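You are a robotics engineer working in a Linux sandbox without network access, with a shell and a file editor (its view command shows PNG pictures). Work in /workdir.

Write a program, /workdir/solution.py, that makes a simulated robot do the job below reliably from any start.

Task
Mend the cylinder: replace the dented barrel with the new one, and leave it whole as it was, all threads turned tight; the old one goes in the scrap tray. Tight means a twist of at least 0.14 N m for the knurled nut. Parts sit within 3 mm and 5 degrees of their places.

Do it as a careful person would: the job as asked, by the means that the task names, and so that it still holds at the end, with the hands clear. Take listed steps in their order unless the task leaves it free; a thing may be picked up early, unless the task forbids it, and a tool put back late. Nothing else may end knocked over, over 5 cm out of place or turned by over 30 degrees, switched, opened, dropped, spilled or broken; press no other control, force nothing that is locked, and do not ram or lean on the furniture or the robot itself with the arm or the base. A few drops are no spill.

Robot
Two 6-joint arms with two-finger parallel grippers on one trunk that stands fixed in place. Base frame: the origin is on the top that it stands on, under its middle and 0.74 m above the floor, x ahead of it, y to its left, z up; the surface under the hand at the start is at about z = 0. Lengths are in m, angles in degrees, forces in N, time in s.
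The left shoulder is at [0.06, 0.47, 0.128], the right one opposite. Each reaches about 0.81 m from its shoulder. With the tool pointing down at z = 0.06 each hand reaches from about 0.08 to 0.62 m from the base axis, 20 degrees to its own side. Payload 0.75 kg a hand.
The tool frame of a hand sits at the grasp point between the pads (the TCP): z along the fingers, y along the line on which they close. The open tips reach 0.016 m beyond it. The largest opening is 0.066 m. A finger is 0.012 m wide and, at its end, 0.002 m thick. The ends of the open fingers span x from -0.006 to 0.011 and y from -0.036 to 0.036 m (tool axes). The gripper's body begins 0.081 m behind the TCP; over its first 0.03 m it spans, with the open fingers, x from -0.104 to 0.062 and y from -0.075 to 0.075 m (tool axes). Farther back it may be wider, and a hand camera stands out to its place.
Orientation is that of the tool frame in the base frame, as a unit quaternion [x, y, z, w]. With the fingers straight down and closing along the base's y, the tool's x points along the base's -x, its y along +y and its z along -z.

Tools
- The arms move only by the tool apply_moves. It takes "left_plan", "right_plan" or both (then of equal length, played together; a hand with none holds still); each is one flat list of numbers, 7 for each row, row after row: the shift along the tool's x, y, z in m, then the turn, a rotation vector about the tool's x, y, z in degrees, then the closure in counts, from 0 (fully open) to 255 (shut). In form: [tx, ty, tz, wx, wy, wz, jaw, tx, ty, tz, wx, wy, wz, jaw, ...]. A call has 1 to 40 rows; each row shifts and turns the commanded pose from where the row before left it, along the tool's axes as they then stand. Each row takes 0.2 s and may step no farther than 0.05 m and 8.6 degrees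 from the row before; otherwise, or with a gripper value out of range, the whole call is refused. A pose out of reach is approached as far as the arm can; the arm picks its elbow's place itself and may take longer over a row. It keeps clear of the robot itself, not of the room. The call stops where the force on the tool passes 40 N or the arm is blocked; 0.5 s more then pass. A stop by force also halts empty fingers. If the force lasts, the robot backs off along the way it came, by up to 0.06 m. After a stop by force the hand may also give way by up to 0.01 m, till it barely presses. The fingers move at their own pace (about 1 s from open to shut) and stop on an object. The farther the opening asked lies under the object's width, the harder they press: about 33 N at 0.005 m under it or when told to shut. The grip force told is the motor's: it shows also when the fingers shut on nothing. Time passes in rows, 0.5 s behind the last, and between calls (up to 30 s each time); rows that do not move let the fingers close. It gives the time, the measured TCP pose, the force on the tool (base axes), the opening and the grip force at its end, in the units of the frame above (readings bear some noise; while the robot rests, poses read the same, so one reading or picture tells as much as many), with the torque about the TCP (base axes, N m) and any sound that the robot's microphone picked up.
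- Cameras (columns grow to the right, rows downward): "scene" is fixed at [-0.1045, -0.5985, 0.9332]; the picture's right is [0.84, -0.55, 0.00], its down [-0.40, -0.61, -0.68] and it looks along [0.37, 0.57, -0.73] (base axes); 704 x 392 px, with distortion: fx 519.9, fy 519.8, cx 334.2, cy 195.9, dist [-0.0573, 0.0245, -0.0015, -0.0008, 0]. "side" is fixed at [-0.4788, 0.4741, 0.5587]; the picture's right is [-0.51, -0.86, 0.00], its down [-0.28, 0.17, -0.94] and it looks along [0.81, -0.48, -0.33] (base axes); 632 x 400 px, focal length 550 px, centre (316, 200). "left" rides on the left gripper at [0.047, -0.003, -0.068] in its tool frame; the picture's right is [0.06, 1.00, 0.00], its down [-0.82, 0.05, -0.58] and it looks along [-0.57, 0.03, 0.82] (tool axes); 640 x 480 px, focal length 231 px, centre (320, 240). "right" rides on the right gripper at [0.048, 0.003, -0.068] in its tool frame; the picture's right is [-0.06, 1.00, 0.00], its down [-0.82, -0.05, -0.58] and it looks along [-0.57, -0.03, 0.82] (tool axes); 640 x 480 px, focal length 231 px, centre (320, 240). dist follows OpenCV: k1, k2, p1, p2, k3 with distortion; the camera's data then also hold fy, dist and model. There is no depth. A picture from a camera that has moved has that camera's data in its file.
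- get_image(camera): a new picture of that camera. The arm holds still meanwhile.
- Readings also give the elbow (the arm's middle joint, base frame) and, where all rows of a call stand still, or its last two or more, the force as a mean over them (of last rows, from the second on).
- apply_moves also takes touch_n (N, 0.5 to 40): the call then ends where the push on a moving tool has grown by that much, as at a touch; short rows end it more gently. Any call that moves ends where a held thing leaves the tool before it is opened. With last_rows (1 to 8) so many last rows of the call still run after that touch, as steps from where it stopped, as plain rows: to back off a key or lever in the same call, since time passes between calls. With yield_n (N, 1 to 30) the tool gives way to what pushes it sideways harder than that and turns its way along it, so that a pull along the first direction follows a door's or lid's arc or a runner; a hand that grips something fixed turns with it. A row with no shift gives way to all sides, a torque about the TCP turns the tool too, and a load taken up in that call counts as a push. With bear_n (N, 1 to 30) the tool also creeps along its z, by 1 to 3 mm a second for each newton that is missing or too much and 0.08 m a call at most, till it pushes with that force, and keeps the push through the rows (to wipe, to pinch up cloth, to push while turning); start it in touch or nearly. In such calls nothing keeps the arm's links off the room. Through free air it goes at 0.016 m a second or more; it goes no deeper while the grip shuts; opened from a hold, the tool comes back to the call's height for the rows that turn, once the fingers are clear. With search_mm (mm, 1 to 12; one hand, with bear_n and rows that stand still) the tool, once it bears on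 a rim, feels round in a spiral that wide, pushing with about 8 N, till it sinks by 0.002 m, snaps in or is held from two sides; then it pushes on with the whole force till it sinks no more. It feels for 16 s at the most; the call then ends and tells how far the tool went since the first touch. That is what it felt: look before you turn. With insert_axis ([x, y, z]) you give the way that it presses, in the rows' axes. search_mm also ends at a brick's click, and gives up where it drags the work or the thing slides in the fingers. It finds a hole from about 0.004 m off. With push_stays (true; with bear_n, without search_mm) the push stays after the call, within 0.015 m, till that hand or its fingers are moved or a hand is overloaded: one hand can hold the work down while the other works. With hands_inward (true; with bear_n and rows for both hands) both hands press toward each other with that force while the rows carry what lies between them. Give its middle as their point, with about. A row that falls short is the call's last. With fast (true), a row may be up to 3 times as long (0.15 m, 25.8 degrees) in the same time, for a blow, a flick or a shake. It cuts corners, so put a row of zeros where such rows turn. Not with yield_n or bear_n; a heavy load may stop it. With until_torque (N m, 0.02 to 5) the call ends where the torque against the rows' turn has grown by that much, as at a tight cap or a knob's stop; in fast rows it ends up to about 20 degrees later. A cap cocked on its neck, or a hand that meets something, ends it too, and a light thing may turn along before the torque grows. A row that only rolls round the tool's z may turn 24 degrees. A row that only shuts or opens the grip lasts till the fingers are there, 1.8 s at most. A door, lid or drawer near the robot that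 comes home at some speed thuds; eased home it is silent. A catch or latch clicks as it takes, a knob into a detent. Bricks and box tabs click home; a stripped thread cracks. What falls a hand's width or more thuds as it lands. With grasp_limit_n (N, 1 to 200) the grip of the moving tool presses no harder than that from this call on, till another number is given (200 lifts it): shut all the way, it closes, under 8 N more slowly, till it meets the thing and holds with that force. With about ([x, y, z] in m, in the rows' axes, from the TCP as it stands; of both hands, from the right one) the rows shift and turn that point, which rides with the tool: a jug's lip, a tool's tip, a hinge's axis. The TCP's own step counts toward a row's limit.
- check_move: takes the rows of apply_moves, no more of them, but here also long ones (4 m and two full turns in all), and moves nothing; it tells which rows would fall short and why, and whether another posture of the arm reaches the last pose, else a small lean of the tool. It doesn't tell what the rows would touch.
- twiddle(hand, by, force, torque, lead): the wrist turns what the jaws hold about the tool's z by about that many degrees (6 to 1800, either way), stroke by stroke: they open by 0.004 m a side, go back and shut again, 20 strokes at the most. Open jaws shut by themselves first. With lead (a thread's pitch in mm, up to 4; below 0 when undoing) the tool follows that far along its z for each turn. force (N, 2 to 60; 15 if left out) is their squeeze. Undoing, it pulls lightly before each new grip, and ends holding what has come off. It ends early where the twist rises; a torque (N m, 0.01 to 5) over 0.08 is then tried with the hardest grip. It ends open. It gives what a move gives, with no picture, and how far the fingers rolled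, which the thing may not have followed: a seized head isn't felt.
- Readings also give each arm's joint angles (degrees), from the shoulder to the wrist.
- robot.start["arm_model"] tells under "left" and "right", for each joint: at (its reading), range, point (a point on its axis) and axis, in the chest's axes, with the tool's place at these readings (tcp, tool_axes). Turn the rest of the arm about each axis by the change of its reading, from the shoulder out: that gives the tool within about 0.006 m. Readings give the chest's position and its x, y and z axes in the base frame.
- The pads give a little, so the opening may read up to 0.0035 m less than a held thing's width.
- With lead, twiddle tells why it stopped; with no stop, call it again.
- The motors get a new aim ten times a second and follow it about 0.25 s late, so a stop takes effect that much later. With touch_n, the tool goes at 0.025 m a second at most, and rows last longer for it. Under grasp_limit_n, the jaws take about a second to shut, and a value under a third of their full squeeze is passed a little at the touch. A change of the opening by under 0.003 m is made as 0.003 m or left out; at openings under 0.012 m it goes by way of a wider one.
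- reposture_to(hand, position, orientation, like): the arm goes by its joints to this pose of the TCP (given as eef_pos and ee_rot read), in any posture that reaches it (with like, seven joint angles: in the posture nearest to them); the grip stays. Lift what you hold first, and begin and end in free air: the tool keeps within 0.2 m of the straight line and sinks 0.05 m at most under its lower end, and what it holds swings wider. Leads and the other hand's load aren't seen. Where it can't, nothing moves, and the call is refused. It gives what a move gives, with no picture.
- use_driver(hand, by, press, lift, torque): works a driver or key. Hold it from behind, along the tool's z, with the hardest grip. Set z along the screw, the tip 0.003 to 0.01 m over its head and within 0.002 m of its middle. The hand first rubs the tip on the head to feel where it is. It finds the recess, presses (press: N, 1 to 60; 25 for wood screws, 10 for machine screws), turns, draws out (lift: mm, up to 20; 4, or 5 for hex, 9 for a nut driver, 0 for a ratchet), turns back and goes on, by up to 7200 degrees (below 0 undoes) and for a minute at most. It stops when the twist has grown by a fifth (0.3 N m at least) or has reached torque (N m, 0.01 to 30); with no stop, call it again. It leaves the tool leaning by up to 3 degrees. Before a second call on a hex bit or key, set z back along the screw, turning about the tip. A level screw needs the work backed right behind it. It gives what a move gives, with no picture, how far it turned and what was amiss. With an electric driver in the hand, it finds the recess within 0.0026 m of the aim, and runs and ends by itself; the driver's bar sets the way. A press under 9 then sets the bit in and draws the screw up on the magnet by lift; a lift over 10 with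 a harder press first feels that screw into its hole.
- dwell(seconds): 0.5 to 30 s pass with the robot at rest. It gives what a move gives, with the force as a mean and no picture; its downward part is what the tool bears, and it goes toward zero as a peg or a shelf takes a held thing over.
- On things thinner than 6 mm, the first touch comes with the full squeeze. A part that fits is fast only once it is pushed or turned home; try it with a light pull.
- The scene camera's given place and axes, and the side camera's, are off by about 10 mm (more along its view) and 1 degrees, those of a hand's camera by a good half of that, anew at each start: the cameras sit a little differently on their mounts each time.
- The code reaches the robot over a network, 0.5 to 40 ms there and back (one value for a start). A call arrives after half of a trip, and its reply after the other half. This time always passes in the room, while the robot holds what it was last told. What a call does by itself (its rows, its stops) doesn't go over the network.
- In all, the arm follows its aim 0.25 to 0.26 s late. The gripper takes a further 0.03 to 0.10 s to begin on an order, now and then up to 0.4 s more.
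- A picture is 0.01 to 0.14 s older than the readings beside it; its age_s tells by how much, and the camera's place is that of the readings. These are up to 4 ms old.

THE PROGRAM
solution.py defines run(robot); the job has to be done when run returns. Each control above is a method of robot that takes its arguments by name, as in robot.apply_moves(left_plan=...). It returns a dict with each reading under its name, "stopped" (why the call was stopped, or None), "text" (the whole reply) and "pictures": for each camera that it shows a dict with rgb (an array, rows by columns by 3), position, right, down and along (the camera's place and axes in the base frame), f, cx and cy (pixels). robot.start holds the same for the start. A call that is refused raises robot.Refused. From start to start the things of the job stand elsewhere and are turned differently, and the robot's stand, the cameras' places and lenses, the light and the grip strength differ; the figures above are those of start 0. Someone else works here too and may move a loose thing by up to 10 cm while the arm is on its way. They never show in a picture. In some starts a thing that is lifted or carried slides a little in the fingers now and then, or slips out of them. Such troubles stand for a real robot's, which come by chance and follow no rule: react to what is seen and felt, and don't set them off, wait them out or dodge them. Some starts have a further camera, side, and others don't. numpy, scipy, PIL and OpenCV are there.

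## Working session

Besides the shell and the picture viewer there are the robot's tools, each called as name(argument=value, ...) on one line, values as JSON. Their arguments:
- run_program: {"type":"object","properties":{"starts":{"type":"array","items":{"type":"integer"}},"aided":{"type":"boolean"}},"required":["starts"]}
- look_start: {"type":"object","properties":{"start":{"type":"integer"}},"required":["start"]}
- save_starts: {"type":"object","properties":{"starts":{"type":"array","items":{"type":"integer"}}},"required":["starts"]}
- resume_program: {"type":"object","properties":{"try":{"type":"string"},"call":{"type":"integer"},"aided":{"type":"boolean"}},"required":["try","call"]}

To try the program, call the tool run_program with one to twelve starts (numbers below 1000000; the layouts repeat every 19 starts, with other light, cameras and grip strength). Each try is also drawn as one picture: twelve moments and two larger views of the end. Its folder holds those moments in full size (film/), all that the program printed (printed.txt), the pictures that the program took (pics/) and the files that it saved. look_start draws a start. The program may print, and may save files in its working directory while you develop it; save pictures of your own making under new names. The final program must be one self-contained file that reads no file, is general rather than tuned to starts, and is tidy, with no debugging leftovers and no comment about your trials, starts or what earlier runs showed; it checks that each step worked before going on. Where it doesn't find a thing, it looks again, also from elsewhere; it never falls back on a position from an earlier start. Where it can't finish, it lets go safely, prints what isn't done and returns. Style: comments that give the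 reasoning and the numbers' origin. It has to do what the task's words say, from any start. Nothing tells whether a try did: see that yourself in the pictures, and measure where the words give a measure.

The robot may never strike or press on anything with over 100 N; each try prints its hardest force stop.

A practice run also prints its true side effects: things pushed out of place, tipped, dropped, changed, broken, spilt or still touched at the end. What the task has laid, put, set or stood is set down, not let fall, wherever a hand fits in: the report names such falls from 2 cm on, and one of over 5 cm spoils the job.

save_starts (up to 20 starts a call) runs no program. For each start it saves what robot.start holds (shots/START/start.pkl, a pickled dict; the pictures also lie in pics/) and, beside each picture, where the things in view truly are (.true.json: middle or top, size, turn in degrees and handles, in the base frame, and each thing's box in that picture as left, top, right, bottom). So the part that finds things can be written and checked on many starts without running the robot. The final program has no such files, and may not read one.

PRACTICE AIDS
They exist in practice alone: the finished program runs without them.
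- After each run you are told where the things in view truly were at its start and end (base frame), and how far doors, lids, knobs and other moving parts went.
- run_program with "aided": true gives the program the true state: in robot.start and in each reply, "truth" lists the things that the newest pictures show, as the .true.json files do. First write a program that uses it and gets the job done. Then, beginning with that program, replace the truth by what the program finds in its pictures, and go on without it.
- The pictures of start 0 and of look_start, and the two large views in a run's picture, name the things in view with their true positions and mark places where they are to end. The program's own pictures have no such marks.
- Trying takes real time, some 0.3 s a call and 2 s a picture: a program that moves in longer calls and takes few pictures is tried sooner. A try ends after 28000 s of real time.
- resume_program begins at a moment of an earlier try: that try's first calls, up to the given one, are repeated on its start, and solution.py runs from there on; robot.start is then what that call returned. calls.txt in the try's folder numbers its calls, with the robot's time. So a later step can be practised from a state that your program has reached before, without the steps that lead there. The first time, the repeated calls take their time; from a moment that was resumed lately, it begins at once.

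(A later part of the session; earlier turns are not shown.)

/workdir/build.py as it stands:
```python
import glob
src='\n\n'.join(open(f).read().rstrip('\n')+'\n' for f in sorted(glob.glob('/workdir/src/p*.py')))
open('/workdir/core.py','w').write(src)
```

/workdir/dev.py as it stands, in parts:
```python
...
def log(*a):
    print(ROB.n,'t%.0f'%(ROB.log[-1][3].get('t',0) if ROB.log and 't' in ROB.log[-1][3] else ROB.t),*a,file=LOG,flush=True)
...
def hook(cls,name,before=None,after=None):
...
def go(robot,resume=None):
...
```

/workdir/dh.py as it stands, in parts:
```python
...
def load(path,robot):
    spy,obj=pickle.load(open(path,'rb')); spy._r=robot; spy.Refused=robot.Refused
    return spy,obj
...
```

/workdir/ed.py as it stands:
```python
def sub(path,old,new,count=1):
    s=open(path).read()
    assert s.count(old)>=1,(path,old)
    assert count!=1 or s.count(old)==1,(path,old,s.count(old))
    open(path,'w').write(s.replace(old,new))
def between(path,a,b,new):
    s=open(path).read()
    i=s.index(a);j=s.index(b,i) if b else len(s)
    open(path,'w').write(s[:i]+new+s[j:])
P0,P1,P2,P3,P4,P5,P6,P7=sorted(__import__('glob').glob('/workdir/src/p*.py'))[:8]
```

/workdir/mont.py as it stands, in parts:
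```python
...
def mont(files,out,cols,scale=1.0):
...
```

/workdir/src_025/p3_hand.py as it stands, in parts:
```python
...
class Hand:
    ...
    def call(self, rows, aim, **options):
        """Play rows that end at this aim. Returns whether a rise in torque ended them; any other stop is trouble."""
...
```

```bash
cd /workdir && cat src/p1*.py; cat dev.py
```

```text
# ---------------------------------------------------------------- pictures and edge models

class Picture:
    """One camera frame as an ideal pinhole picture; `given` is the camera pose that came with it."""

    def __init__(self, data):
        self.f, self.centre = float(data["f"]), np.array([data["cx"], data["cy"]], float)
        rgb = np.ascontiguousarray(data["rgb"], dtype=np.uint8)
        if data.get("dist") is not None:
            ideal = np.array([[self.f, 0, data["cx"]], [0, self.f, data["cy"]], [0, 0, 1.0]])
            lens = ideal.copy()
            lens[1, 1] = data.get("fy", self.f)
            rgb = cv2.undistort(rgb, lens, np.array(data["dist"], float), None, ideal)
        self.rgb = rgb
        self.height, self.width = rgb.shape[:2]
        # One exposure for all pictures, so that one contrast threshold serves in any light.
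        self.image = rgb.astype(np.float32) * np.float32(150.0 / max(np.percentile(rgb[::4, ::4].mean(2), 75), 30))
        axes = np.array([data["right"], data["down"], data["along"]], float).T
        self.given = pose(data["position"], Rotation.from_matrix(axes).as_matrix())
        self.free = np.ones(rgb.shape[:2], bool)
        self.edge_maps = {}

    def sharpen(self, amount):
        self.image = np.maximum(self.image + amount * (self.image - cv2.GaussianBlur(self.image, (0, 0), 1.2)), 0)

    def project(self, points):
        return points[..., :2] / np.maximum(points[..., 2:], 1e-4) * self.f + self.centre

    def rays(self, pixels):
        xy = (np.asarray(pixels, float) - self.centre) / self.f
        return np.concatenate([xy, np.ones(xy.shape[:-1] + (1,))], -1)

    def on_level(self, camera, pixels, z):
        """Where the rays through these pixels meet the height z."""
        way = self.rays(pixels) @ camera[:3, :3].T
        return camera[:3, 3] + way * (z - camera[2, 3]) / np.minimum(way[..., 2:], -1e-3)

    def shows(self, pixels, margin=3):
        x, y = pixels[..., 0], pixels[..., 1]
        inside = (x > margin) & (y > margin) & (x < self.width - 1 - margin) & (y < self.height - 1 - margin)
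        return inside & self.free[np.clip(y, 0, self.height - 1).astype(int), np.clip(x, 0, self.width - 1).astype(int)]

    def colours(self, pixels):
        flat = np.asarray(pixels, np.float32).reshape(-1, 2)
        count = len(flat)
        flat = np.resize(flat, (count // 1024 + 1, 1024, 2))
        found = cv2.remap(self.image, flat, None, cv2.INTER_LINEAR, borderMode=cv2.BORDER_REPLICATE)
        return found.reshape(-1, 3)[:count].reshape(np.shape(pixels)[:-1] + (3,))

    def contrast(self, pixels, normals, reach):
        """Colour change per pixel along each normal, in half-pixel steps, averaged along the edge."""
        steps = np.arange(-reach - 1, reach + 1.01, 0.5)
        along = np.stack([-normals[:, 1], normals[:, 0]], 1)
        line = pixels[:, None] + steps[None, :, None] * normals[:, None]
        profile = sum(self.colours(line + side * along[:, None]) for side in (-1.0, 0.0, 1.0)) / 3
        return steps[1:-1], np.linalg.norm(profile[:, 2:] - profile[:, :-2], axis=2) / math.sqrt(3)

    def edges_near(self, pixels, normals, reach):
        """Offsets along each normal of the contrast peaks, and how sure each is (0 where there is none)."""
        steps, g = self.contrast(pixels, normals, reach)
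        before, at, after = g[:, :-2], g[:, 1:-1], g[:, 2:]
        peak = (at >= before) & (at > after) & (at > 0.35 * ndimage.maximum_filter1d(g, 9, axis=1)[:, 1:-1])
        offsets = steps[1:-1] + 0.25 * (before - after) / np.minimum(before - 2 * at + after, -1e-6) * peak
        return offsets, peak * at ** 2 / (at ** 2 + 10.0 ** 2) * (at > 4)

    def edge_map(self, slack):
        """For each pixel and each of 8 directions: how well an edge of that direction shows within `slack` pixels."""
        if not self.edge_maps:
            smooth = cv2.GaussianBlur(self.image, (0, 0), 0.7)
            gx, gy = cv2.Scharr(smooth, -1, 1, 0) / 32, cv2.Scharr(smooth, -1, 0, 1) / 32
            xx, yy, xy = (gx * gx).mean(2), (gy * gy).mean(2), (gx * gy).mean(2)
            angle, strength = np.arctan2(2 * xy, xx - yy), (xx + yy) / (xx + yy + 6.0 ** 2)
            self.edge_maps[0] = [strength * np.maximum(np.cos(angle - k * math.pi / 4), 0) ** 2 for k in range(8)]
        if slack not in self.edge_maps:
            spread = [cv2.dilate(m, np.ones((2 * slack - 1,) * 2, np.uint8)) for m in self.edge_maps[0]]
            self.edge_maps[slack] = np.array([cv2.blur(m, (3, 3)) for m in spread])
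        return self.edge_maps[slack]


class Shape:
    """A rigid thing as the edges that show in a picture and the solids that hide other edges (mm in, m out)."""

    def __init__(self):
        self.points, self.ways = np.zeros((0, 3)), np.zeros((0, 3))
        self.sides, self.boxes, self.drums = [], [], []

    def _add(self, points, ways):
        self.points, self.ways = np.r_[self.points, points * MM], np.r_[self.ways, ways]
        return self

    def line(self, a, b, count):
        a, b = np.array(a, float), np.array(b, float)
        return self._add(a + np.outer((np.arange(count) + 1) / (count + 1), b - a), np.tile((b - a) / norm(b - a), (count, 1)))

    def outline(self, hx, hy, z, count):
        corners = [(hx, hy, z), (-hx, hy, z), (-hx, -hy, z), (hx, -hy, z)]
        for k in range(4):
            self.line(corners[k - 1], corners[k], count)
        return self

    def circle(self, x, y, z, r, count):
        t = (np.arange(count) + 0.5) * 2 * math.pi / count
        return self._add(np.c_[x + r * np.cos(t), y + r * np.sin(t), np.full(count, z)], np.c_[-np.sin(t), np.cos(t), 0 * t])

    def box(self, hx, hy, z0, z1):
        self.boxes.append((np.array([-hx, -hy, z0]) * MM, np.array([hx, hy, z1]) * MM))
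        return self

    def drum(self, x, y, r, z0, z1, count=0, hollow=False):
        """An upright cylinder or open tube, with `count` points on each of its two outlines."""
        self.drums.append((*np.array([x, y, r, z0, z1]) * MM, hollow))
        if count:
            self.sides.append((np.array([x, y]) * MM, r * MM, (z0 + (z1 - z0) * (np.arange(count) + 1) / (count + 1)) * MM))
        return self

    def edges(self, eye):
        points, ways = [self.points], [self.ways]
        for middle, r, heights in self.sides:
            towards = eye[:2] - middle
            grazing = math.acos(min(1.0, r / max(norm(towards), 1e-6)))
            for angle in math.atan2(towards[1], towards[0]) + np.array([-grazing, grazing]):
                points.append(np.c_[np.tile(middle + r * np.array([math.cos(angle), math.sin(angle)]), (len(heights), 1)), heights])
                ways.append(np.tile(UP, (len(heights), 1)))
        return np.concatenate(points), np.concatenate(ways)

    def hides(self, eye, points):
        """Which sight lines pass through a solid; solids are shrunk a little so that their own edges show."""
        way = points - eye
        way = np.where(np.abs(way) < 1e-9, 1e-9, way)
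        hidden = np.zeros(len(points), bool)
        skin = 0.15 * MM
        for low, high in self.boxes:
            a, b = (low + skin - eye) / way, (high - skin - eye) / way
            hidden |= np.maximum(np.minimum(a, b).max(1), 0) < np.minimum(np.maximum(a, b).min(1), 1)
        flat = (way[:, :2] ** 2).sum(1)
        for x, y, r, z0, z1, hollow in self.drums:
            off = eye[:2] - (x, y)
            middle = -(way[:, :2] @ off) / flat
            half = np.sqrt(np.maximum(middle ** 2 - (off @ off - (r - skin) ** 2) / flat, 0))
            a, b = (z0 + skin - eye[2]) / way[:, 2], (z1 - skin - eye[2]) / way[:, 2]
            enter, leave = np.maximum(np.minimum(a, b), 0), np.minimum(np.maximum(a, b), 1)
            crosses = np.maximum(middle - half, enter) < np.minimum(middle + half, leave)
            hidden |= crosses & ~(hollow & (middle - half < enter) & (middle + half > leave))
        return hidden


def moved(M, things):
    return [(shape, M @ T) for shape, T in things]


def visible_edges(pic, camera, things, hiding=()):
    """Edge points and directions of (shape, pose) pairs that the camera can see, in the frame of the poses."""
    points, ways = [], []
    for shape, T in things:
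        p, w = shape.edges(move(inv(T), camera[:3, 3]))
        points.append(move(T, p))
        ways.append(w @ T[:3, :3].T)
    points, ways = np.concatenate(points), np.concatenate(ways)
    local = move(inv(camera), points)
    seen = (local[:, 2] > 0.01) & pic.shows(pic.project(local))
    for shape, T in list(things) + list(hiding):
        back = inv(T)
        seen &= ~shape.hides(move(back, camera[:3, 3]), move(back, points))
    return points[seen], ways[seen]


def in_picture(pic, camera, points, ways):
    """Pixels and edge normals."""
    local = move(inv(camera), points)
    pixels = pic.project(local)
    along = pic.project(local + 1e-4 * ways @ camera[:3, :3]) - pixels
    along /= np.maximum(np.linalg.norm(along, axis=1, keepdims=True), 1e-9)
    return pixels, np.c_[along[:, 1], -along[:, 0]]


def edge_terms(pic, camera, points, ways, blur):
    """For a least-squares fit: each point's miss in pixels, its weight, and the miss's slope by the point's place.

    Every contrast peak near a point votes, the nearer the more; a point with no peak within `blur` drops out.
    """
    pixels, normals = in_picture(pic, camera, points, ways)
    offsets, sure = pic.edges_near(pixels, normals, math.ceil(2.5 * blur + 0.5))
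    votes = sure * np.exp(-0.5 * (offsets / blur) ** 2)
    total = votes.sum(1)
    miss = (votes * offsets).sum(1) / np.maximum(total, 1e-9)
    local = move(inv(camera), points)
    slope = np.c_[normals, -(normals * local[:, :2]).sum(1) / local[:, 2]] * pic.f / local[:, 2:]
    return miss, total / (total + 0.25), slope @ camera[:3, :3].T


def support(pic, camera, things, hiding=()):
    """The share of the visible edge points that have an edge within a pixel, and their number."""
    points, ways = visible_edges(pic, camera, things, hiding)
    if not len(points):
        return 0.0, 0
    offsets, sure = pic.edges_near(*in_picture(pic, camera, points, ways), 2)
    return float(np.minimum(1.5 * (sure * np.exp(-0.5 * (offsets / 0.7) ** 2)).max(1), 1).mean()), len(points)


def fit_pose(edges_at, pic, camera, pivot, spread, blurs):
    """Slide a set of edges onto the picture. Returns the motion that does it and that motion's covariance.

    `edges_at(motion)` gives the visible edges after a motion; `spread` is the prior (6 x 6) on the motion,
    as a shift and turn in the axes of the pose `pivot`.
    """
    prior, d = np.linalg.inv(spread), np.zeros(6)
    info, axes = prior, pivot[:3, :3]
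    for blur in blurs:
        points, ways = edges_at(pivot @ twist(d) @ inv(pivot))
        if len(points) < 6:
            break
        miss, weight, slope = edge_terms(pic, camera, points, ways, blur)
        J = np.c_[slope @ axes, np.cross(points - move(pivot, d[:3]), slope) @ axes]
        # Neighbouring points err together, so each counts as if it were good to a pixel or so.
        weight = weight / max(0.8, blur) ** 2
        info = prior + J.T @ (J * weight[:, None])
        step = np.linalg.solve(info, J.T @ (weight * miss) - prior @ d)
        d = np.r_[d[:3] + step[:3], rotvec(rot(step[3:]) @ rot(d[3:]))]
    return pivot @ twist(d) @ inv(pivot), np.linalg.inv(info)


def spread_of(mm, degrees):
    return np.diag(np.r_[np.broadcast_to(mm, 3) * MM, np.radians(np.broadcast_to(degrees, 3))] ** 2)


def best_shift(pic, camera, points, ways, reach):
    """The whole-picture shift in pixels that puts most edge points on edges, as a turn of the things about the camera."""
    pixels, normals = in_picture(pic, camera, points, ways)
    steps, g = pic.contrast(pixels, normals, math.ceil(1.5 * reach))
    g = ndimage.maximum_filter1d(g ** 2 / (g ** 2 + 15.0 ** 2), 3, axis=1)
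    grid = np.stack(np.meshgrid(*[np.arange(-reach, reach + 0.1, 1.0)] * 2), -1).reshape(-1, 2)
    index = np.rint((grid @ normals.T - steps[0]) * 2).astype(int)
    best = grid[g[np.arange(len(points)), index].mean(1).argmax()]
    a, b = pic.rays([pixels.mean(0), pixels.mean(0) + best])
    return camera @ pose(axes=rot(np.cross(a, b) / norm(a) / norm(b))) @ inv(camera)


def scan(pic, camera, points, ways, poses, slack):
    """A quick score for each of many poses of a set of edge points; points out of sight count as half-hearted."""
    maps, scores = pic.edge_map(slack), []
    for chunk in np.array_split(inv(camera) @ poses, len(poses) * len(points) // 200000 + 1):
        turn = chunk[:, :3, :3].transpose(0, 2, 1)
        local, along = points @ turn + chunk[:, None, :3, 3], ways @ turn
        pixels = pic.project(local)
        dx, dy = np.moveaxis(along[..., :2] * local[..., 2:] - local[..., :2] * along[..., 2:], -1, 0)
        direction = np.rint(np.arctan2(-dx, dy) * 8 / math.pi).astype(int) % 8
        x, y = np.moveaxis(np.rint(np.clip(pixels, 0, (pic.width - 1, pic.height - 1))).astype(int), -1, 0)
        scores.append(np.where(pic.shows(pixels), maps[direction, y, x], 0.25).mean(1))
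    return np.concatenate(scores)


def grid_of(*axes):
    """Poses for all combinations of shifts (three axes, m) and turns (three more, degrees)."""
    d = np.stack(np.meshgrid(*axes), -1).reshape(-1, 6).astype(float)
    poses = np.tile(np.eye(4), (len(d), 1, 1))
    poses[:, :3, 3], poses[:, :3, :3] = d[:, :3], Rotation.from_rotvec(np.radians(d[:, 3:])).as_matrix()
    return poses


def fit_thing(pic, camera, shape, T, spread, hiding=(), pivot=None):
    """How well the picture supports a thing near T, and its pose. `spread` is about `pivot`, or the thing's own origin."""
    M, _ = fit_pose(lambda M: visible_edges(pic, camera, [(shape, M @ T)], hiding), pic, camera, T if pivot is None else pivot,
                    spread, [3, 2, 2, 1.5, 1, 1, 0.8])
    score, count = support(pic, camera, [(shape, M @ T)], hiding)
    return score * min(1.0, count / 30), M @ T
"""dev harness: logs every step of core.Job into log.txt, checkpoints before each step"""
from dh import *
import core,traceback,functools
LOG=None;ROB=None
def log(*a):
    print(ROB.n,'t%.0f'%(ROB.log[-1][3].get('t',0) if ROB.log and 't' in ROB.log[-1][3] else ROB.t),*a,file=LOG,flush=True)
def fmt(T): d=untwist(T);return '[%.1f %.1f %.1f|%.1f %.1f %.1f]'%(*(d[:3]*1e3),*np.degrees(d[3:]))
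def xy(T): return '(%.3f %.3f %.4f %d)'%(*T[:3,3],heading(T))
def hook(cls,name,before=None,after=None):
    f=getattr(cls,name)
    @functools.wraps(f)
    def g(s,*a,**k):
        c=before(s,*a,**k) if before else None
        r=f(s,*a,**k)
        if after: after(s,r,c,*a,**k)
        return r
    setattr(cls,name,g)
def short(a): return {k:v for k,v in a.items() if 'plan' not in k}
def setup(robot):
    global LOG,ROB
    LOG=open('log.txt','w');ROB=robot;robot.t=0
    def call_after(s,r,c,rows,aim,**k):
        robot.t=s.reply['t']
        if r: log('  TWIST',s.name,k,'roll %.0f'%s.roll,'Mz %.2f'%s.torque)
        snd=[l for l in s.reply['text'].split('\n') if 'sound' in l or 'thud' in l or 'crack' in l or 'click' in l]
        if snd: log('  SOUND',snd)
    hook(Hand,'call',None,call_after)
    hook(Hand,'locate',lambda s,*a:s.tool,lambda s,r,c,*a:s.score and log('   locate',s.name,r,'%.2f'%s.score,fmt(inv(c)@s.tool)))
    hook(Hand,'settle',lambda s,*a,**k:robot.n,lambda s,r,c,T,*a,**k:(not r or robot.n-c>5) and log('   settle',r,robot.n-c,fmt(inv(T)@s.tool)))
    hook(Job,'check_hold',lambda s,h,p:h.hold,lambda s,r,c,h,p:log('   hold %.2f'%h.hold_score,fmt(h.hold@inv(c)),h.gap))
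    hook(Job,'confirm',lambda s,p,v:p.pose,lambda s,r,c,p,v:log('   confirm',p.name,r,'%.2f'%p.score,fmt(inv(c)@p.pose) if c is not None else '',p.mounted,'rise %.1f'%(p.rise*1e3) if p.mounted else xy(p.pose)))
    hook(Job,'take',lambda s,h,p,t,g:log(' TAKE',p.name,h.name,'turn',t,'tilt %.0f'%lean(g.pose),'WALL' if g.by_wall else '',xy(p.pose)),lambda s,r,c,h,*a:log(' taken',h.gap,h.reply[h.name+'_gripper_force']))
    hook(Job,'put',lambda s,h,w,stop=None:log(' PUT',h.part.name,w,'via' if stop else ''))
    hook(Job,'thread_on',lambda s,*a:robot.n,lambda s,r,c,h,T,l,w:log('  threaded',r,robot.n-c,fmt(inv(T)@h.held)))
    hook(Hand,'dip',lambda s,d:s.held,lambda s,r,c,d:log('   dip %.1f'%(d*1e3),'from %.1f'%(c[2,3]*1e3),np.round((s.held-c)[:3,3]*1e3,1)))
    hook(Hand,'feel_to',lambda s,*a:robot.n,lambda s,r,c,T,st:log('  felt %.1f'%(r*1e3),robot.n-c,'off',np.round((s.tool-T)[:3,3]*1e3,1)))
    robot.moves=[]
    hook(Hand,'follow',lambda s,p:(s.q,s.aim,s.middle),lambda s,r,c,p:robot.moves.append((robot.n,s.name,*c,np.array(p),s.q,s.aim,bool(s.part))))
    hook(Hand,'roll_to',None,lambda s,r,c,roll,jaw,step=23.9,**k:jaw==SHUT and abs(roll)==SWING and log('    stroke %d %.2f gap %.4f'%(s.roll,s.torque,s.gap)))
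    hook(Job,'survey',lambda s,h:log(' SURVEY'),lambda s,r,c,h:log(' surveyed',[xy(t.pose) for t in s.bench.trays()],xy(s.bench.stand),xy(s.bench.origin)))
    hook(Bench,'search',None,lambda s,r,c,v,p:log('  search',p.name,'%.2f'%r[0],r[1] is not None and xy(r[1])))
    hook(Tray,'confirm',lambda s,v:s.pose,lambda s,r,c,v:log('   tray',s.colour,r,fmt(inv(c)@s.pose)))
    hook(Job,'tighten',None,lambda s,r,c,h,n:log('  tighten',r,np.round(getattr(n,'torques',[]),2),h.gap,h.reply[h.name+'_gripper_force']))
    hook(Job,'recover',lambda s:log(' RECOVER',s.hands[0].gap))
    hook(Job,'place_hand',None,lambda s,r,c,h,p:log('   place',h.name,h in s.placed,'soft %.1f'%h.softness))
    def step(s,p,w):
        k=12-len(s.steps);log('STEP',k,p.name,w)
        keep=robot.log;robot.log=[];pickle.dump((robot,s),open('step%d.pkl'%k,'wb'));robot.log=keep
    hook(Job,'persist',step)
    def pr(*a): log('SAY',*a);print(robot.n,*a)
    core.print=pr
def go(robot,resume=None):
    if resume: robot,job=load(resume,robot)
    else: robot=Spy(robot);job=Job(robot)
    setup(robot)
    try: job.mend();log('END')
    except Exception as e:
        log(traceback.format_exc());print('FAIL',robot.n,repr(e),traceback.format_exc().split('\n')[-5:-3])
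    finally: pickle.dump(robot.log,open('calls.pkl','wb'));pickle.dump(robot.moves,open('moves.pkl','wb'))
```

```bash
cd /workdir && grep -n "STEP\|SAY" runs/025_start14/log.txt; echo; awk '/STEP 0/,/STEP 4/' runs/025_start14/log.txt | grep -v "stroke\|locate" | head -80
```

```text
11:26 t61 STEP 0 nut 1 to one side
33:71 t165 STEP 1 nut 2 to one side
55:126 t274 STEP 2 nut 3 to one side
79:174 t378 STEP 3 nut 4 to one side
100:230 t488 STEP 4 end cover to one side
119:261 t528 STEP 5 dented barrel into the scrap tray
135:294 t572 STEP 6 new barrel onto the cylinder
158:339 t624 STEP 7 end cover onto the cylinder
179:377 t666 STEP 8 nut 1 onto the cylinder
183:384 t676 SAY the nut 1 is not where it was; looking again
195:401 t714 SAY the nut 1 is not where it was; looking again
207:418 t752 SAY the nut 1 is not where it was; looking again
219:435 t790 SAY the nut 1 is not where it was; looking again
231:452 t827 SAY the nut 1 is not where it was; looking again
243:469 t865 SAY the nut 1 is not where it was; looking again

26 t61 STEP 0 nut 1 to one side
26 t61  TAKE nut 1 left turn 291 tilt 0  (0.229 0.085 0.1600 0)
30 t72    confirm nut 1 True 0.87 [0.0 0.0 0.3|0.0 0.0 0.0] True rise 0.3
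34 t76   felt 0.2 4 off [-0.  -0.4  0.2]
54 t144   felt 1.2 2 off [-0.6  0.4 -1.2]
56 t145    hold 0.78 [-0.9 0.0 0.4|-0.0 0.8 0.0] 0.0205
56 t145  taken 0.0205 33.3
56 t145  PUT nut 1 to one side 
60 t152    hold 0.92 [-0.1 -0.0 0.2|-0.1 -0.7 0.0] 0.0205
60 t152    tray blue True [-0.9 1.0 0.0|0.0 0.0 -0.3]
62 t155    hold 0.93 [0.4 -0.0 -0.7|-0.1 0.0 0.0] 0.0205
68 t161   felt 1.4 5 off [ 0.6 -0.2  1.4]
71 t165    confirm nut 1 True 0.98 [0.4 -0.4 0.2|0.0 0.0 0.0] False (0.298 0.397 0.0042 54)
71 t165 STEP 1 nut 2 to one side
71 t165  TAKE nut 2 left turn 300 tilt 0  (0.275 0.132 0.1600 0)
76 t173    confirm nut 2 True 0.80 [0.0 0.0 0.0|0.0 0.0 0.0] True rise 0.0
81 t179   felt 0.0 5 off [ 0.4 -0.5 -0.4]
111 t255   felt 0.5 2 off [-0.4  0.9 -0.5]
113 t256    hold 0.71 [-0.0 0.0 0.7|0.1 0.0 -0.0] 0.0209
113 t256  taken 0.0209 33.1
113 t256  PUT nut 2 to one side 
116 t263    hold 0.98 [0.2 0.0 -0.1|-0.0 -0.7 -0.0] 0.0205
116 t263    tray blue True [-0.4 0.0 0.0|0.0 0.0 -1.0]
118 t266    hold 0.93 [0.1 -0.0 -0.3|0.0 -0.3 0.0] 0.0205
123 t271   felt 1.4 5 off [0.5 0.5 1.4]
126 t274    confirm nut 2 True 0.97 [-0.0 0.2 0.2|0.0 0.0 0.0] False (0.298 0.461 0.0041 60)
126 t274 STEP 2 nut 3 to one side
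126 t274  TAKE nut 3 left turn 294 tilt 0  (0.229 0.131 0.1600 0)
131 t283    confirm nut 3 True 0.76 [0.0 0.0 0.1|0.0 0.0 0.0] True rise 0.1
136 t289   felt 0.6 5 off [ 0.6 -0.2  0.6]
159 t359   felt 0.6 3 off [-0.  -0.3 -0.6]
161 t360    hold 0.69 [-0.6 0.0 -1.2|-0.1 0.8 0.0] 0.0205
161 t360  taken 0.0205 32.6
161 t360  PUT nut 3 to one side 
164 t365    hold 0.73 [-0.3 0.0 0.4|-0.0 -0.2 0.0] 0.0205
166 t369    hold 0.81 [0.1 0.0 -0.2|-0.1 0.1 0.0] 0.0205
171 t374   felt 1.3 5 off [ 0.2 -0.2  1.3]
174 t378    confirm nut 3 True 0.68 [-0.2 1.3 1.1|0.0 0.0 -0.0] False (0.175 0.281 0.0010 6)
174 t378 STEP 3 nut 4 to one side
174 t378  TAKE nut 4 left turn 297 tilt 0  (0.275 0.086 0.1600 0)
179 t386    confirm nut 4 True 0.91 [0.0 0.0 0.0|0.0 0.0 0.0] True rise 0.0
184 t392   felt 0.0 4 off [ 0.5 -0.8 -2.1]
215 t470   felt 0.9 2 off [-0.6 -0.5 -0.9]
217 t472    hold 0.73 [-0.1 0.0 1.3|-0.0 0.2 0.0] 0.0209
217 t472  taken 0.0209 32.1
217 t472  PUT nut 4 to one side 
220 t477    hold 0.77 [-0.1 -0.0 0.0|-0.0 -0.2 0.0] 0.0209
222 t480    hold 0.81 [-0.0 -0.0 0.1|-0.1 -0.1 -0.0] 0.0209
227 t485   felt 1.5 5 off [-0.3 -0.7  1.5]
230 t488    confirm nut 4 True 0.76 [0.4 -0.0 0.4|0.0 0.0 0.0] False (0.160 0.219 0.0004 -29)
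230 t488 STEP 4 end cover to one side
```

```bash
cd /workdir && awk '/STEP 8/,0' runs/025_start14/log.txt | head -60
```

```text
377 t666 STEP 8 nut 1 onto the cylinder
377 t666  TAKE nut 1 left turn 306 tilt 0  (0.298 0.397 0.0042 54)
382 t674    confirm nut 1 True 1.00 [-0.3 -0.2 -0.1|0.0 0.0 0.0] False (0.298 0.397 0.0041 54)
384 t676    confirm nut 1 False 0.25 [0.0 0.0 0.0|0.0 0.0 0.0] False (0.298 0.397 0.0041 54)
384 t676 SAY the nut 1 is not where it was; looking again
384 t676  RECOVER 0.0331
386 t678  SURVEY
389 t686    locate left True 0.85 [0.0 -0.1 -0.4|0.1 -0.0 -0.0]
391 t693    locate left True 0.95 [0.2 -0.2 -0.1|0.1 0.2 -0.0]
393 t699    locate left True 0.83 [0.1 -0.2 -0.0|0.0 -0.0 0.0]
395 t703    locate left True 0.80 [0.2 -0.1 -0.3|-0.0 0.0 0.0]
397 t706    locate left True 0.95 [0.5 -0.1 -0.2|0.2 -0.1 0.0]
397 t706  surveyed ['(0.183 -0.127 0.0000 -88)', '(0.269 0.426 0.0000 -89)'] (0.252 0.109 0.0000 0) (0.013 -0.019 0.0000 0)
397 t706    confirm nut 1 True 0.67 [18.9 -12.4 0.7|0.0 0.0 0.0] False (0.319 0.405 0.0048 54)
397 t706  TAKE nut 1 left turn 306 tilt 15  (0.319 0.405 0.0048 54)
401 t714    confirm nut 1 False 0.52 [0.0 0.0 0.0|0.0 0.0 0.0] False (0.319 0.405 0.0048 54)
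401 t714 SAY the nut 1 is not where it was; looking again
401 t714  RECOVER 0.0331
403 t717  SURVEY
406 t723    locate left True 0.85 [0.1 -0.1 -0.4|0.1 -0.0 0.0]
408 t730    locate left True 0.95 [0.2 -0.1 -0.2|0.2 0.1 0.1]
410 t737    locate left True 0.81 [0.1 -0.1 -0.1|-0.0 -0.0 0.0]
412 t740    locate left True 0.81 [0.3 -0.2 -0.5|-0.0 0.1 0.0]
414 t744    locate left True 0.95 [0.4 -0.3 -0.2|0.1 -0.1 0.0]
414 t744  surveyed ['(0.183 -0.128 0.0000 -88)', '(0.270 0.428 0.0000 -89)'] (0.252 0.109 0.0000 0) (0.013 -0.019 0.0000 0)
414 t744    confirm nut 1 True 0.74 [1.7 -1.1 0.2|0.0 0.0 0.0] False (0.321 0.406 0.0050 54)
414 t744  TAKE nut 1 left turn 294 tilt 0  (0.321 0.406 0.0050 54)
418 t752    confirm nut 1 False 0.40 [0.0 0.0 0.0|0.0 0.0 0.0] False (0.321 0.406 0.0050 54)
418 t752 SAY the nut 1 is not where it was; looking again
418 t752  RECOVER 0.0331
420 t754  SURVEY
423 t761    locate left True 0.84 [-0.3 0.1 -0.4|0.2 -0.1 -0.0]
425 t768    locate left True 0.97 [0.3 0.1 -0.4|0.2 0.1 -0.0]
427 t774    locate left True 0.81 [-0.0 -0.3 -0.4|0.0 -0.0 0.0]
429 t778    locate left True 0.79 [0.3 -0.1 -0.4|-0.1 0.0 0.0]
431 t781    locate left True 0.95 [0.4 -0.2 0.0|0.2 -0.1 0.1]
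431 t781  surveyed ['(0.183 -0.127 0.0000 -88)', '(0.269 0.427 0.0000 -89)'] (0.252 0.109 0.0000 0) (0.013 -0.019 0.0000 0)
431 t781    confirm nut 1 True 0.79 [0.4 -0.3 -0.2|0.0 0.0 0.0] False (0.322 0.406 0.0047 54)
431 t781  TAKE nut 1 left turn 294 tilt 0  (0.322 0.406 0.0047 54)
435 t790    confirm nut 1 False 0.40 [0.0 0.0 0.0|0.0 0.0 0.0] False (0.322 0.406 0.0047 54)
435 t790 SAY the nut 1 is not where it was; looking again
435 t790  RECOVER 0.0331
437 t792  SURVEY
440 t799    locate left True 0.85 [0.3 -0.1 -0.1|0.1 -0.0 -0.0]
442 t806    locate left True 0.95 [0.4 0.0 -0.1|0.2 0.1 0.0]
444 t812    locate left True 0.80 [0.2 -0.1 0.0|0.0 0.0 0.0]
446 t816    locate left True 0.81 [0.2 -0.1 -0.6|-0.0 0.1 -0.0]
448 t819    locate left True 0.93 [0.3 -0.2 0.2|0.1 -0.0 0.0]
448 t819  surveyed ['(0.182 -0.128 0.0000 -88)', '(0.270 0.427 0.0000 -89)'] (0.252 0.109 0.0000 0) (0.013 -0.019 0.0000 0)
448 t819    confirm nut 1 True 0.78 [-0.1 0.4 0.0|0.0 0.0 0.0] False (0.321 0.406 0.0048 54)
448 t819  TAKE nut 1 left turn 294 tilt 0  (0.321 0.406 0.0048 54)
452 t827    confirm nut 1 False 0.44 [0.0 0.0 0.0|0.0 0.0 0.0] False (0.321 0.406 0.0048 54)
452 t827 SAY the nut 1 is not where it was; looking again
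452 t827  RECOVER 0.0331
454 t830  SURVEY
457 t836    locate left True 0.84 [0.1 -0.2 -0.1|0.1 -0.0 0.0]
459 t843    locate left True 0.96 [0.4 -0.2 -0.3|0.2 0.1 -0.1]
461 t850    locate left True 0.82 [0.1 -0.2 -0.2|-0.0 -0.0 0.0]
463 t853    locate left True 0.80 [0.3 -0.0 -0.2|-0.0 0.1 0.0]
465 t857    locate left True 0.93 [0.4 -0.1 -0.0|0.1 -0.0 0.0]
```

```bash
cd /workdir && ls runs/025_start14/pics | tail -75 | head -24; cat mont.py; cat dv.py; cat dh.py
```

```text
388_left.png
390_left.json
390_left.png
399_left.json
399_left.png
402_left.json
402_left.png
405_left.json
405_left.png
422_left.json
422_left.png
427_left.json
427_left.png
430_left.json
430_left.png
435_left.json
435_left.png
437_left.json
437_left.png
439_left.json
439_left.png
441_left.json
441_left.png
443_left.json
import sys,cv2,numpy as np
def mont(files,out,cols,scale=1.0):
    ims=[]
    for f in files:
        im=cv2.imread(f) if isinstance(f,str) else f
        im=cv2.resize(im,None,fx=scale,fy=scale,interpolation=cv2.INTER_AREA if scale<1 else cv2.INTER_CUBIC)
        if isinstance(f,str): cv2.putText(im,f[-32:],(3,12),0,0.4,(0,255,255),1)
        ims.append(im)
    h=max(i.shape[0] for i in ims);w=max(i.shape[1] for i in ims)
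    rows=(len(ims)+cols-1)//cols
    M=np.zeros((rows*h,cols*w,3),np.uint8)
    for k,i in enumerate(ims):
        M[k//cols*h:k//cols*h+i.shape[0],k%cols*w:k%cols*w+i.shape[1]]=i
    cv2.imwrite(out,M)
if __name__=='__main__':
    mont(sys.argv[4:],sys.argv[1],int(sys.argv[2]),float(sys.argv[3]))
from core import *
import pickle
np.set_printoptions(precision=4,suppress=True,linewidth=200)
def draw(pic,camera,edges,s=3,crop=None,col=(0,255,0),im=None,gamma=0.75):
    if im is None:
        im=cv2.resize(((pic.rgb[:,:,::-1]/255.)**gamma*255).astype(np.uint8),None,fx=s,fy=s,interpolation=cv2.INTER_CUBIC)
    if len(edges[0]):
        px,n=in_picture(pic,camera,*edges)
        for p in px: cv2.circle(im,(int((p[0]+.5)*s),int((p[1]+.5)*s)),1,col,-1)
    if crop: return im[crop[1]*s:crop[3]*s,crop[0]*s:crop[2]*s]
    return im
"""dev harness: call counting, checkpoints"""
import sys; sys.path.insert(0,'/workdir')
from core import *
import pickle, os, time
np.set_printoptions(precision=4,suppress=True,linewidth=200)
class Spy:
    def __init__(s,robot,n=0):
        s._r=robot; s.n=n; s.start=robot.start; s.Refused=robot.Refused; s.truth=robot.start.get('truth'); s.log=[]
    def __getattr__(s,k):
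        if k.startswith('_'): raise AttributeError(k)
        f=getattr(s._r,k)
        def g(**a):
            s.n+=1
            r=f(**a)
            if r.get('truth'): s.truth=r['truth']
            s.log.append((s.n,k,a,{x:y for x,y in r.items() if x!='pictures'}))
            return r
        return g
    def __getstate__(s): return {'n':s.n,'start':s.start,'log':s.log,'truth':s.truth}
    def __setstate__(s,d): s.__dict__.update(d)
def save(name,robot,obj):
    pickle.dump((robot,obj),open(name+'.pkl','wb')); print('CHECKPOINT',name,'call',robot.n)
def load(path,robot):
    spy,obj=pickle.load(open(path,'rb')); spy._r=robot; spy.Refused=robot.Refused
    return spy,obj
def things(tr,name): return [t for t in tr if t['name']==name]
def brief(r):
    keys=('left_','right_','chest','t:','left joints','right joints')
    return ' | '.join(l for l in r['text'].split('\n') if not l.startswith(keys))
```

```bash
cd /workdir && cat > t10.py <<'E'
import pickle,sys
L=pickle.load(open('runs/025_start14/calls.pkl','rb'))
for n,k,a,r in L:
    if 378<=n<=402 and k=='get_image': print(n,k)
E
python3 t10.py; ls runs/025_start14/pics/*.png | xargs -n1 basename | tr '\n' ' '; sed -n 1,5p runs/025_start14/calls.txt;  sed -n 378,402p runs/025_start14/calls.txt | cut -c1-100
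```

```text
382 get_image
384 get_image
389 get_image
391 get_image
393 get_image
395 get_image
397 get_image
401 get_image
000_left.png 000_right.png 000_scene.png 000_side.png 001_right.png 003_left.png 008_right.png 011_right.png 014_right.png 016_right.png 019_right.png 023_left.png 026_left.png 029_left.png 031_left.png 034_left.png 039_left.png 074_left.png 079_left.png 081_left.png 091_left.png 097_left.png 141_left.png 144_left.png 146_left.png 155_left.png 161_left.png 195_left.png 198_left.png 200_left.png 209_left.png 214_left.png 256_left.png 259_left.png 261_left.png 269_left.png 274_left.png 276_left.png 288_left.png 291_left.png 294_left.png 302_left.png 306_left.png 308_left.png 322_left.png 325_left.png 327_left.png 336_left.png 341_left.png 343_left.png 352_left.png 355_left.png 357_left.png 366_left.png 383_left.png 388_left.png 390_left.png 399_left.png 402_left.png 405_left.png 422_left.png 427_left.png 430_left.png 435_left.png 437_left.png 439_left.png 441_left.png 443_left.png 448_left.png 453_left.png 455_left.png 457_left.png 459_left.png 461_left.png 466_left.png 471_left.png 473_left.png 475_left.png 477_left.png 479_left.png 483_left.png 489_left.png 491_left.png 493_left.png 495_left.png 497_left.png 501_left.png 507_left.png 509_left.png 511_left.png 513_left.png 515_left.png 519_left.png 1 0.1 s get_image
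2 0.9 s reposture_to
3 0.9 s get_image
4 1.7 s reposture_to
5 4.6 s apply_moves
378 667.6 s apply_moves
379 668.6 s apply_moves
380 672.5 s apply_moves
381 674.3 s apply_moves
382 674.3 s get_image
383 676.1 s apply_moves
384 676.1 s get_image
385 677.2 s apply_moves
386 678.5 s apply_moves
387 680.5 s apply_moves
388 685.7 s apply_moves
389 685.7 s get_image
390 692.8 s apply_moves
391 692.8 s get_image
392 699.2 s apply_moves
393 699.2 s get_image
394 702.8 s apply_moves
395 702.9 s get_image
396 706.1 s apply_moves
397 706.1 s get_image
398 708.3 s apply_moves
399 712.8 s apply_moves
400 714.3 s apply_moves
401 714.3 s get_image
402 715.4 s apply_moves
```

```bash
cd /workdir && cat > pics.py <<'E'
"""pics.py RUN call [call...] -> v/m.png montage of the pictures taken at (or next after) these calls"""
import sys,glob,os
from mont import mont
def picmap(run):
    calls=[int(l.split()[0]) for l in open(f'runs/{run}/calls.txt') if 'get_image' in l]
    fs=[f for f in sorted(glob.glob(f'runs/{run}/pics/*.png'),key=lambda f:int(os.path.basename(f).split('_')[0])) if not os.path.basename(f).startswith('000')]
    return dict(zip(calls[len(calls)-len(fs):],fs))
if __name__=='__main__':
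    m=picmap(sys.argv[1]);fs=[m[min(c for c in m if c>=int(a))] for a in sys.argv[2:]]
    print(fs);mont(fs,'v/m.png',2 if len(fs)<5 else 3,1.0 if len(fs)<5 else .75)
E
python3 pics.py 025_start14 382 384 395 401
```

```text
['runs/025_start14/pics/427_left.png', 'runs/025_start14/pics/430_left.png', 'runs/025_start14/pics/441_left.png', 'runs/025_start14/pics/448_left.png']
```

View /workdir/v/m.png

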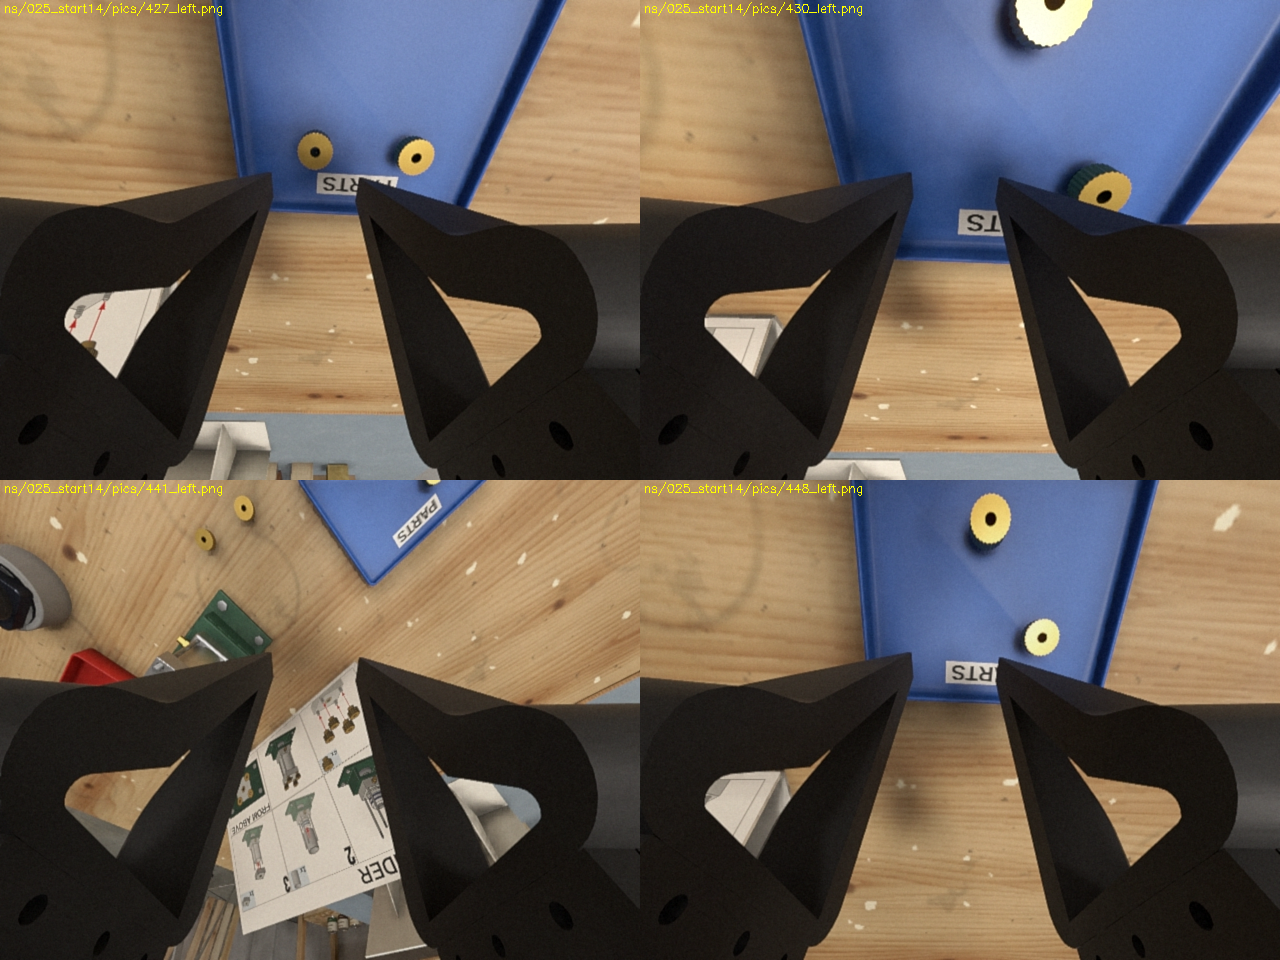

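```bash
cd /workdir && cat runs/025_start14/pics/427_left.json; ls runs/025_start14; python3 - <<'E'
import pickle
L=pickle.load(open('runs/025_start14/calls.pkl','rb'))
print(L[381][3].keys()); print(L[381][3].get('truth'))
E
cat fake.py | head -40
```

```text
{"position": [0.2345, 0.4086, 0.1701], "right": [-0.0651, 0.9977, 0.0145], "down": [0.81, 0.0443, 0.5848], "along": [0.5829, 0.0499, -0.811], "f": 231.0, "cx": 320.0, "cy": 240.0, "age_s": 0.127}calls.pkl
calls.txt
film
film.png
log.txt
moves.pkl
pics
printed.txt
solution.py
step0.pkl
step1.pkl
step2.pkl
step3.pkl
step4.pkl
step5.pkl
step6.pkl
step7.pkl
step8.pkl
dict_keys(['stopped', 'text', 'taken', 'truth'])
[{'name': 'new barrel', 'centre': [0.235, 0.125, 0.105], 'size': [0.053, 0.053, 0.07], 'yaw': -74.0, 'tilt': 0, 'foot_top_z': [0.07, 0.14]}, {'name': 'end cover', 'centre': [0.235, 0.125, 0.149], 'size': [0.06, 0.06, 0.027], 'yaw': -90.0, 'tilt': 0, 'foot_top_z': [0.135, 0.162]}, {'name': 'knurled nut', 'centre': [0.159, 0.296, 0.01], 'size': [0.022, 0.022, 0.02], 'yaw': 93.0, 'tilt': 0, 'foot_top_z': [0.0, 0.02]}, {'name': 'knurled nut', 'centre': [0.283, 0.476, 0.014], 'size': [0.022, 0.022, 0.02], 'yaw': 139.0, 'tilt': 0, 'foot_top_z': [0.004, 0.024]}, {'name': 'knurled nut', 'centre': [0.283, 0.412, 0.014], 'size': [0.022, 0.022, 0.02], 'yaw': 127.0, 'tilt': 0, 'foot_top_z': [0.004, 0.024]}, {'name': 'knurled nut', 'centre': [0.144, 0.236, 0.01], 'size': [0.022, 0.022, 0.02], 'yaw': 58.0, 'tilt': 0, 'foot_top_z': [0.0, 0.02]}, {'name': 'dented barrel', 'centre': [0.16, -0.11, 0.039], 'size': [0.053, 0.053, 0.07], 'yaw': -116.0, 'tilt': 0, 'foot_top_z': [0.004, 0.074]}, {'name': 'scrap tray', 'top': [0.163, -0.111, 0.004], 'size': [0.16, 0.14], 'yaw': -89.0}, {'name': 'blue parts tray', 'centre': [0.255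, 0.445, 0.008], 'size': [0.17, 0.15, 0.016], 'yaw': -90.0, 'tilt': 0, 'foot_top_z': [0.0, 0.016]}, {'name': 'leaflet', 'centre': [0.505, 0.07, 0.133], 'size': [0.42, 0.193, 0.265], 'yaw': -88.0, 'tilt': 0, 'foot_top_z': [0.0, 0.265]}]
"""kinematic stand-in for the robot, to catch slips in the motion logic; vision is bypassed"""
from dh import *
import dev,core,sys
class Fake:
    class Refused(Exception): pass
    def __init__(s,job):
        s.job=job;s.H={h.name:h for h in job.hands};s.q={h.name:h.aim.copy() for h in job.hands};s.gap={n:.0659 for n in s.H};s.t=0;s.start={};s.turn=0
    def reply(s,stopped=None,tq=0):
        r=dict(t=s.t,stopped=stopped,text='')
        for n,h in s.H.items():
            T=h.forward(s.q[n])[0];a=np.zeros(7);a[h.live]=np.degrees(s.q[n])
            r.update({n+'_finger_gap':s.gap[n],n+'_joint angles':a,n+'_eef_pos':T[:3,3],n+'_ee_rot':Rotation.from_matrix(T[:3,:3]).as_quat(),n+'_moment':-T[:3,2]*tq,n+'_gripper_force':33})
        return r
    def apply_moves(s,**k):
        n='left' if 'left_plan' in k else 'right';h=s.H[n];rows=np.array(k[n+'_plan']).reshape(-1,7);assert len(rows)<=40
        for row in rows:
            assert norm(row[:3])<=.05 and (norm(row[3:6])<=8.6 or (norm(row[:5])==0 and abs(row[5])<=24)) and 0<=row[6]<=255,row
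            s.q[n]=h.inverse(h.forward(s.q[n])[0]@twist(np.r_[row[:3],np.radians(row[3:6])]),s.q[n],s.q[n][:,None]+[-1,1])[0];s.t+=.2
            s.gap[n]=h.grasp.width-.001 if row[6]==255 else .066*(1-row[6]/243)
        s.t+=.5
        return s.reply('torque grew' if k.get('until_torque',1)<.1 else None,.3)
    def reposture_to(s,**k): s.q[k['hand']]=np.radians(np.array(k['like'])[s.H[k['hand']].live]);return s.reply()
def blind():
    core.SLACK[:]=0
    Job.look=lambda s,h:None
    def confirm(s,p,v): p.score=1;p.seen_at(p.pose);return True
    Job.confirm=confirm;Tray.confirm=lambda s,v:True
def load_job(path):
    spy,job=pickle.load(open(path,'rb'));b=job.bench
    for h in job.hands: h.grasp=None;h.middle=np.zeros(6);h.aim=h.q.copy()
    spy._r=Fake(job);spy.Refused=Fake.Refused;spy.log=[]
    return spy,job
if __name__=='__main__':
    blind();os.makedirs('/tmp/fk',exist_ok=True)
    spy,job=load_job(sys.argv[1]);os.chdir('/tmp/fk');dev.setup(spy);job.mend();print('done',spy.n,spy._r.t)
```

```bash
cd /workdir && cat > replay.py <<'E'
"""replay.py RUN : feed the recorded replies to the present code (valid while its decisions are the same); writes /tmp/rp/RUN/log.txt, looks.pkl"""
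from dh import *
import dev,core,sys,json
from pics import picmap
def picdata(f):
    d=json.load(open(f[:-4]+'.json'));d['rgb']=cv2.imread(f)[:,:,::-1];return d
class Replay:
    class Refused(Exception): pass
    def __init__(s,run):
        s.L=pickle.load(open(f'/workdir/runs/{run}/calls.pkl','rb'));s.m={k:'/workdir/'+v for k,v in picmap(run).items()};s.k=0
        s.start=pickle.load(open(f'/workdir/runs/{run}/step0.pkl','rb'))[0].start
    def __getattr__(s,name):
        def g(**a):
            n,k,b,r=s.L[s.k];s.k+=1
            assert k==name,(n,k,name)
            r=dict(r)
            if k=='get_image': r['pictures']={a['camera']:picdata(s.m[n])}
            return r
        return g
if __name__=='__main__':
    run=sys.argv[1];r=Replay(run);os.makedirs('/tmp/rp/'+run,exist_ok=True);os.chdir('/tmp/rp/'+run);dev.go(r)
    os.system(f'cp looks.pkl /workdir/runs/{run}/')
E
python3 - <<'E'
from ed import *
sub('dev.py',"    def step(s,p,w):","""    robot.looks=[]
    def looked(s,v,c,h):
        b=s.bench
        robot.looks.append(dict(n=robot.n,hand=h.name,camera=v.camera,wood=v.wood,soft=h.softness,free=np.packbits(v.pic.free),placed=h in s.placed,
            held=h.part and (h.part.name,h.held),truth=robot.truth,origin=h.base,
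            parts=b and [(p.pose,p.mounted) for p in b.parts],trays=b and [b.scrap_tray.pose,b.parts_tray.pose]))
    hook(Job,'look',None,looked)
    def step(s,p,w):""")
sub('dev.py',"keep=robot.log;robot.log=[];pickle.dump((robot,s),open('step%d.pkl'%k,'wb'));robot.log=keep","keep=robot.log;robot.log=[];pickle.dump((robot,s),open('step%d.pkl'%k,'wb'));robot.log=keep")
sub('dev.py',"pickle.dump(robot.moves,open('moves.pkl','wb'))","pickle.dump(robot.moves,open('moves.pkl','wb'));pickle.dump(robot.looks,open('looks.pkl','wb'))")
E
python3 build.py; export OMP_NUM_THREADS=1 OPENBLAS_NUM_THREADS=1; time (for s in 14 3 18; do python3 replay.py 025_start$s; done & for s in 6 13 7; do python3 replay.py 025_start$s; done; wait); for s in 14 3 18 6 13 7; do diff /tmp/rp/025_start$s/log.txt runs/025_start$s/log.txt | wc -l; done
```

```text
709 the nut 4 is not where it was; looking again
384 the nut 1 is not where it was; looking again
401 the nut 1 is not where it was; looking again
418 the nut 1 is not where it was; looking again
435 the nut 1 is not where it was; looking again
452 the nut 1 is not where it was; looking again
469 the nut 1 is not where it was; looking again
FAIL 469 Trouble('gave up on the nut 1') ['    r=f(s,*a,**k)', '  File "/workdir/core.py", line 1637, in persist']
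4
0
0
0
0
0
real	2m20.596s
user	3m0.997s
sys	0m2.669s
```

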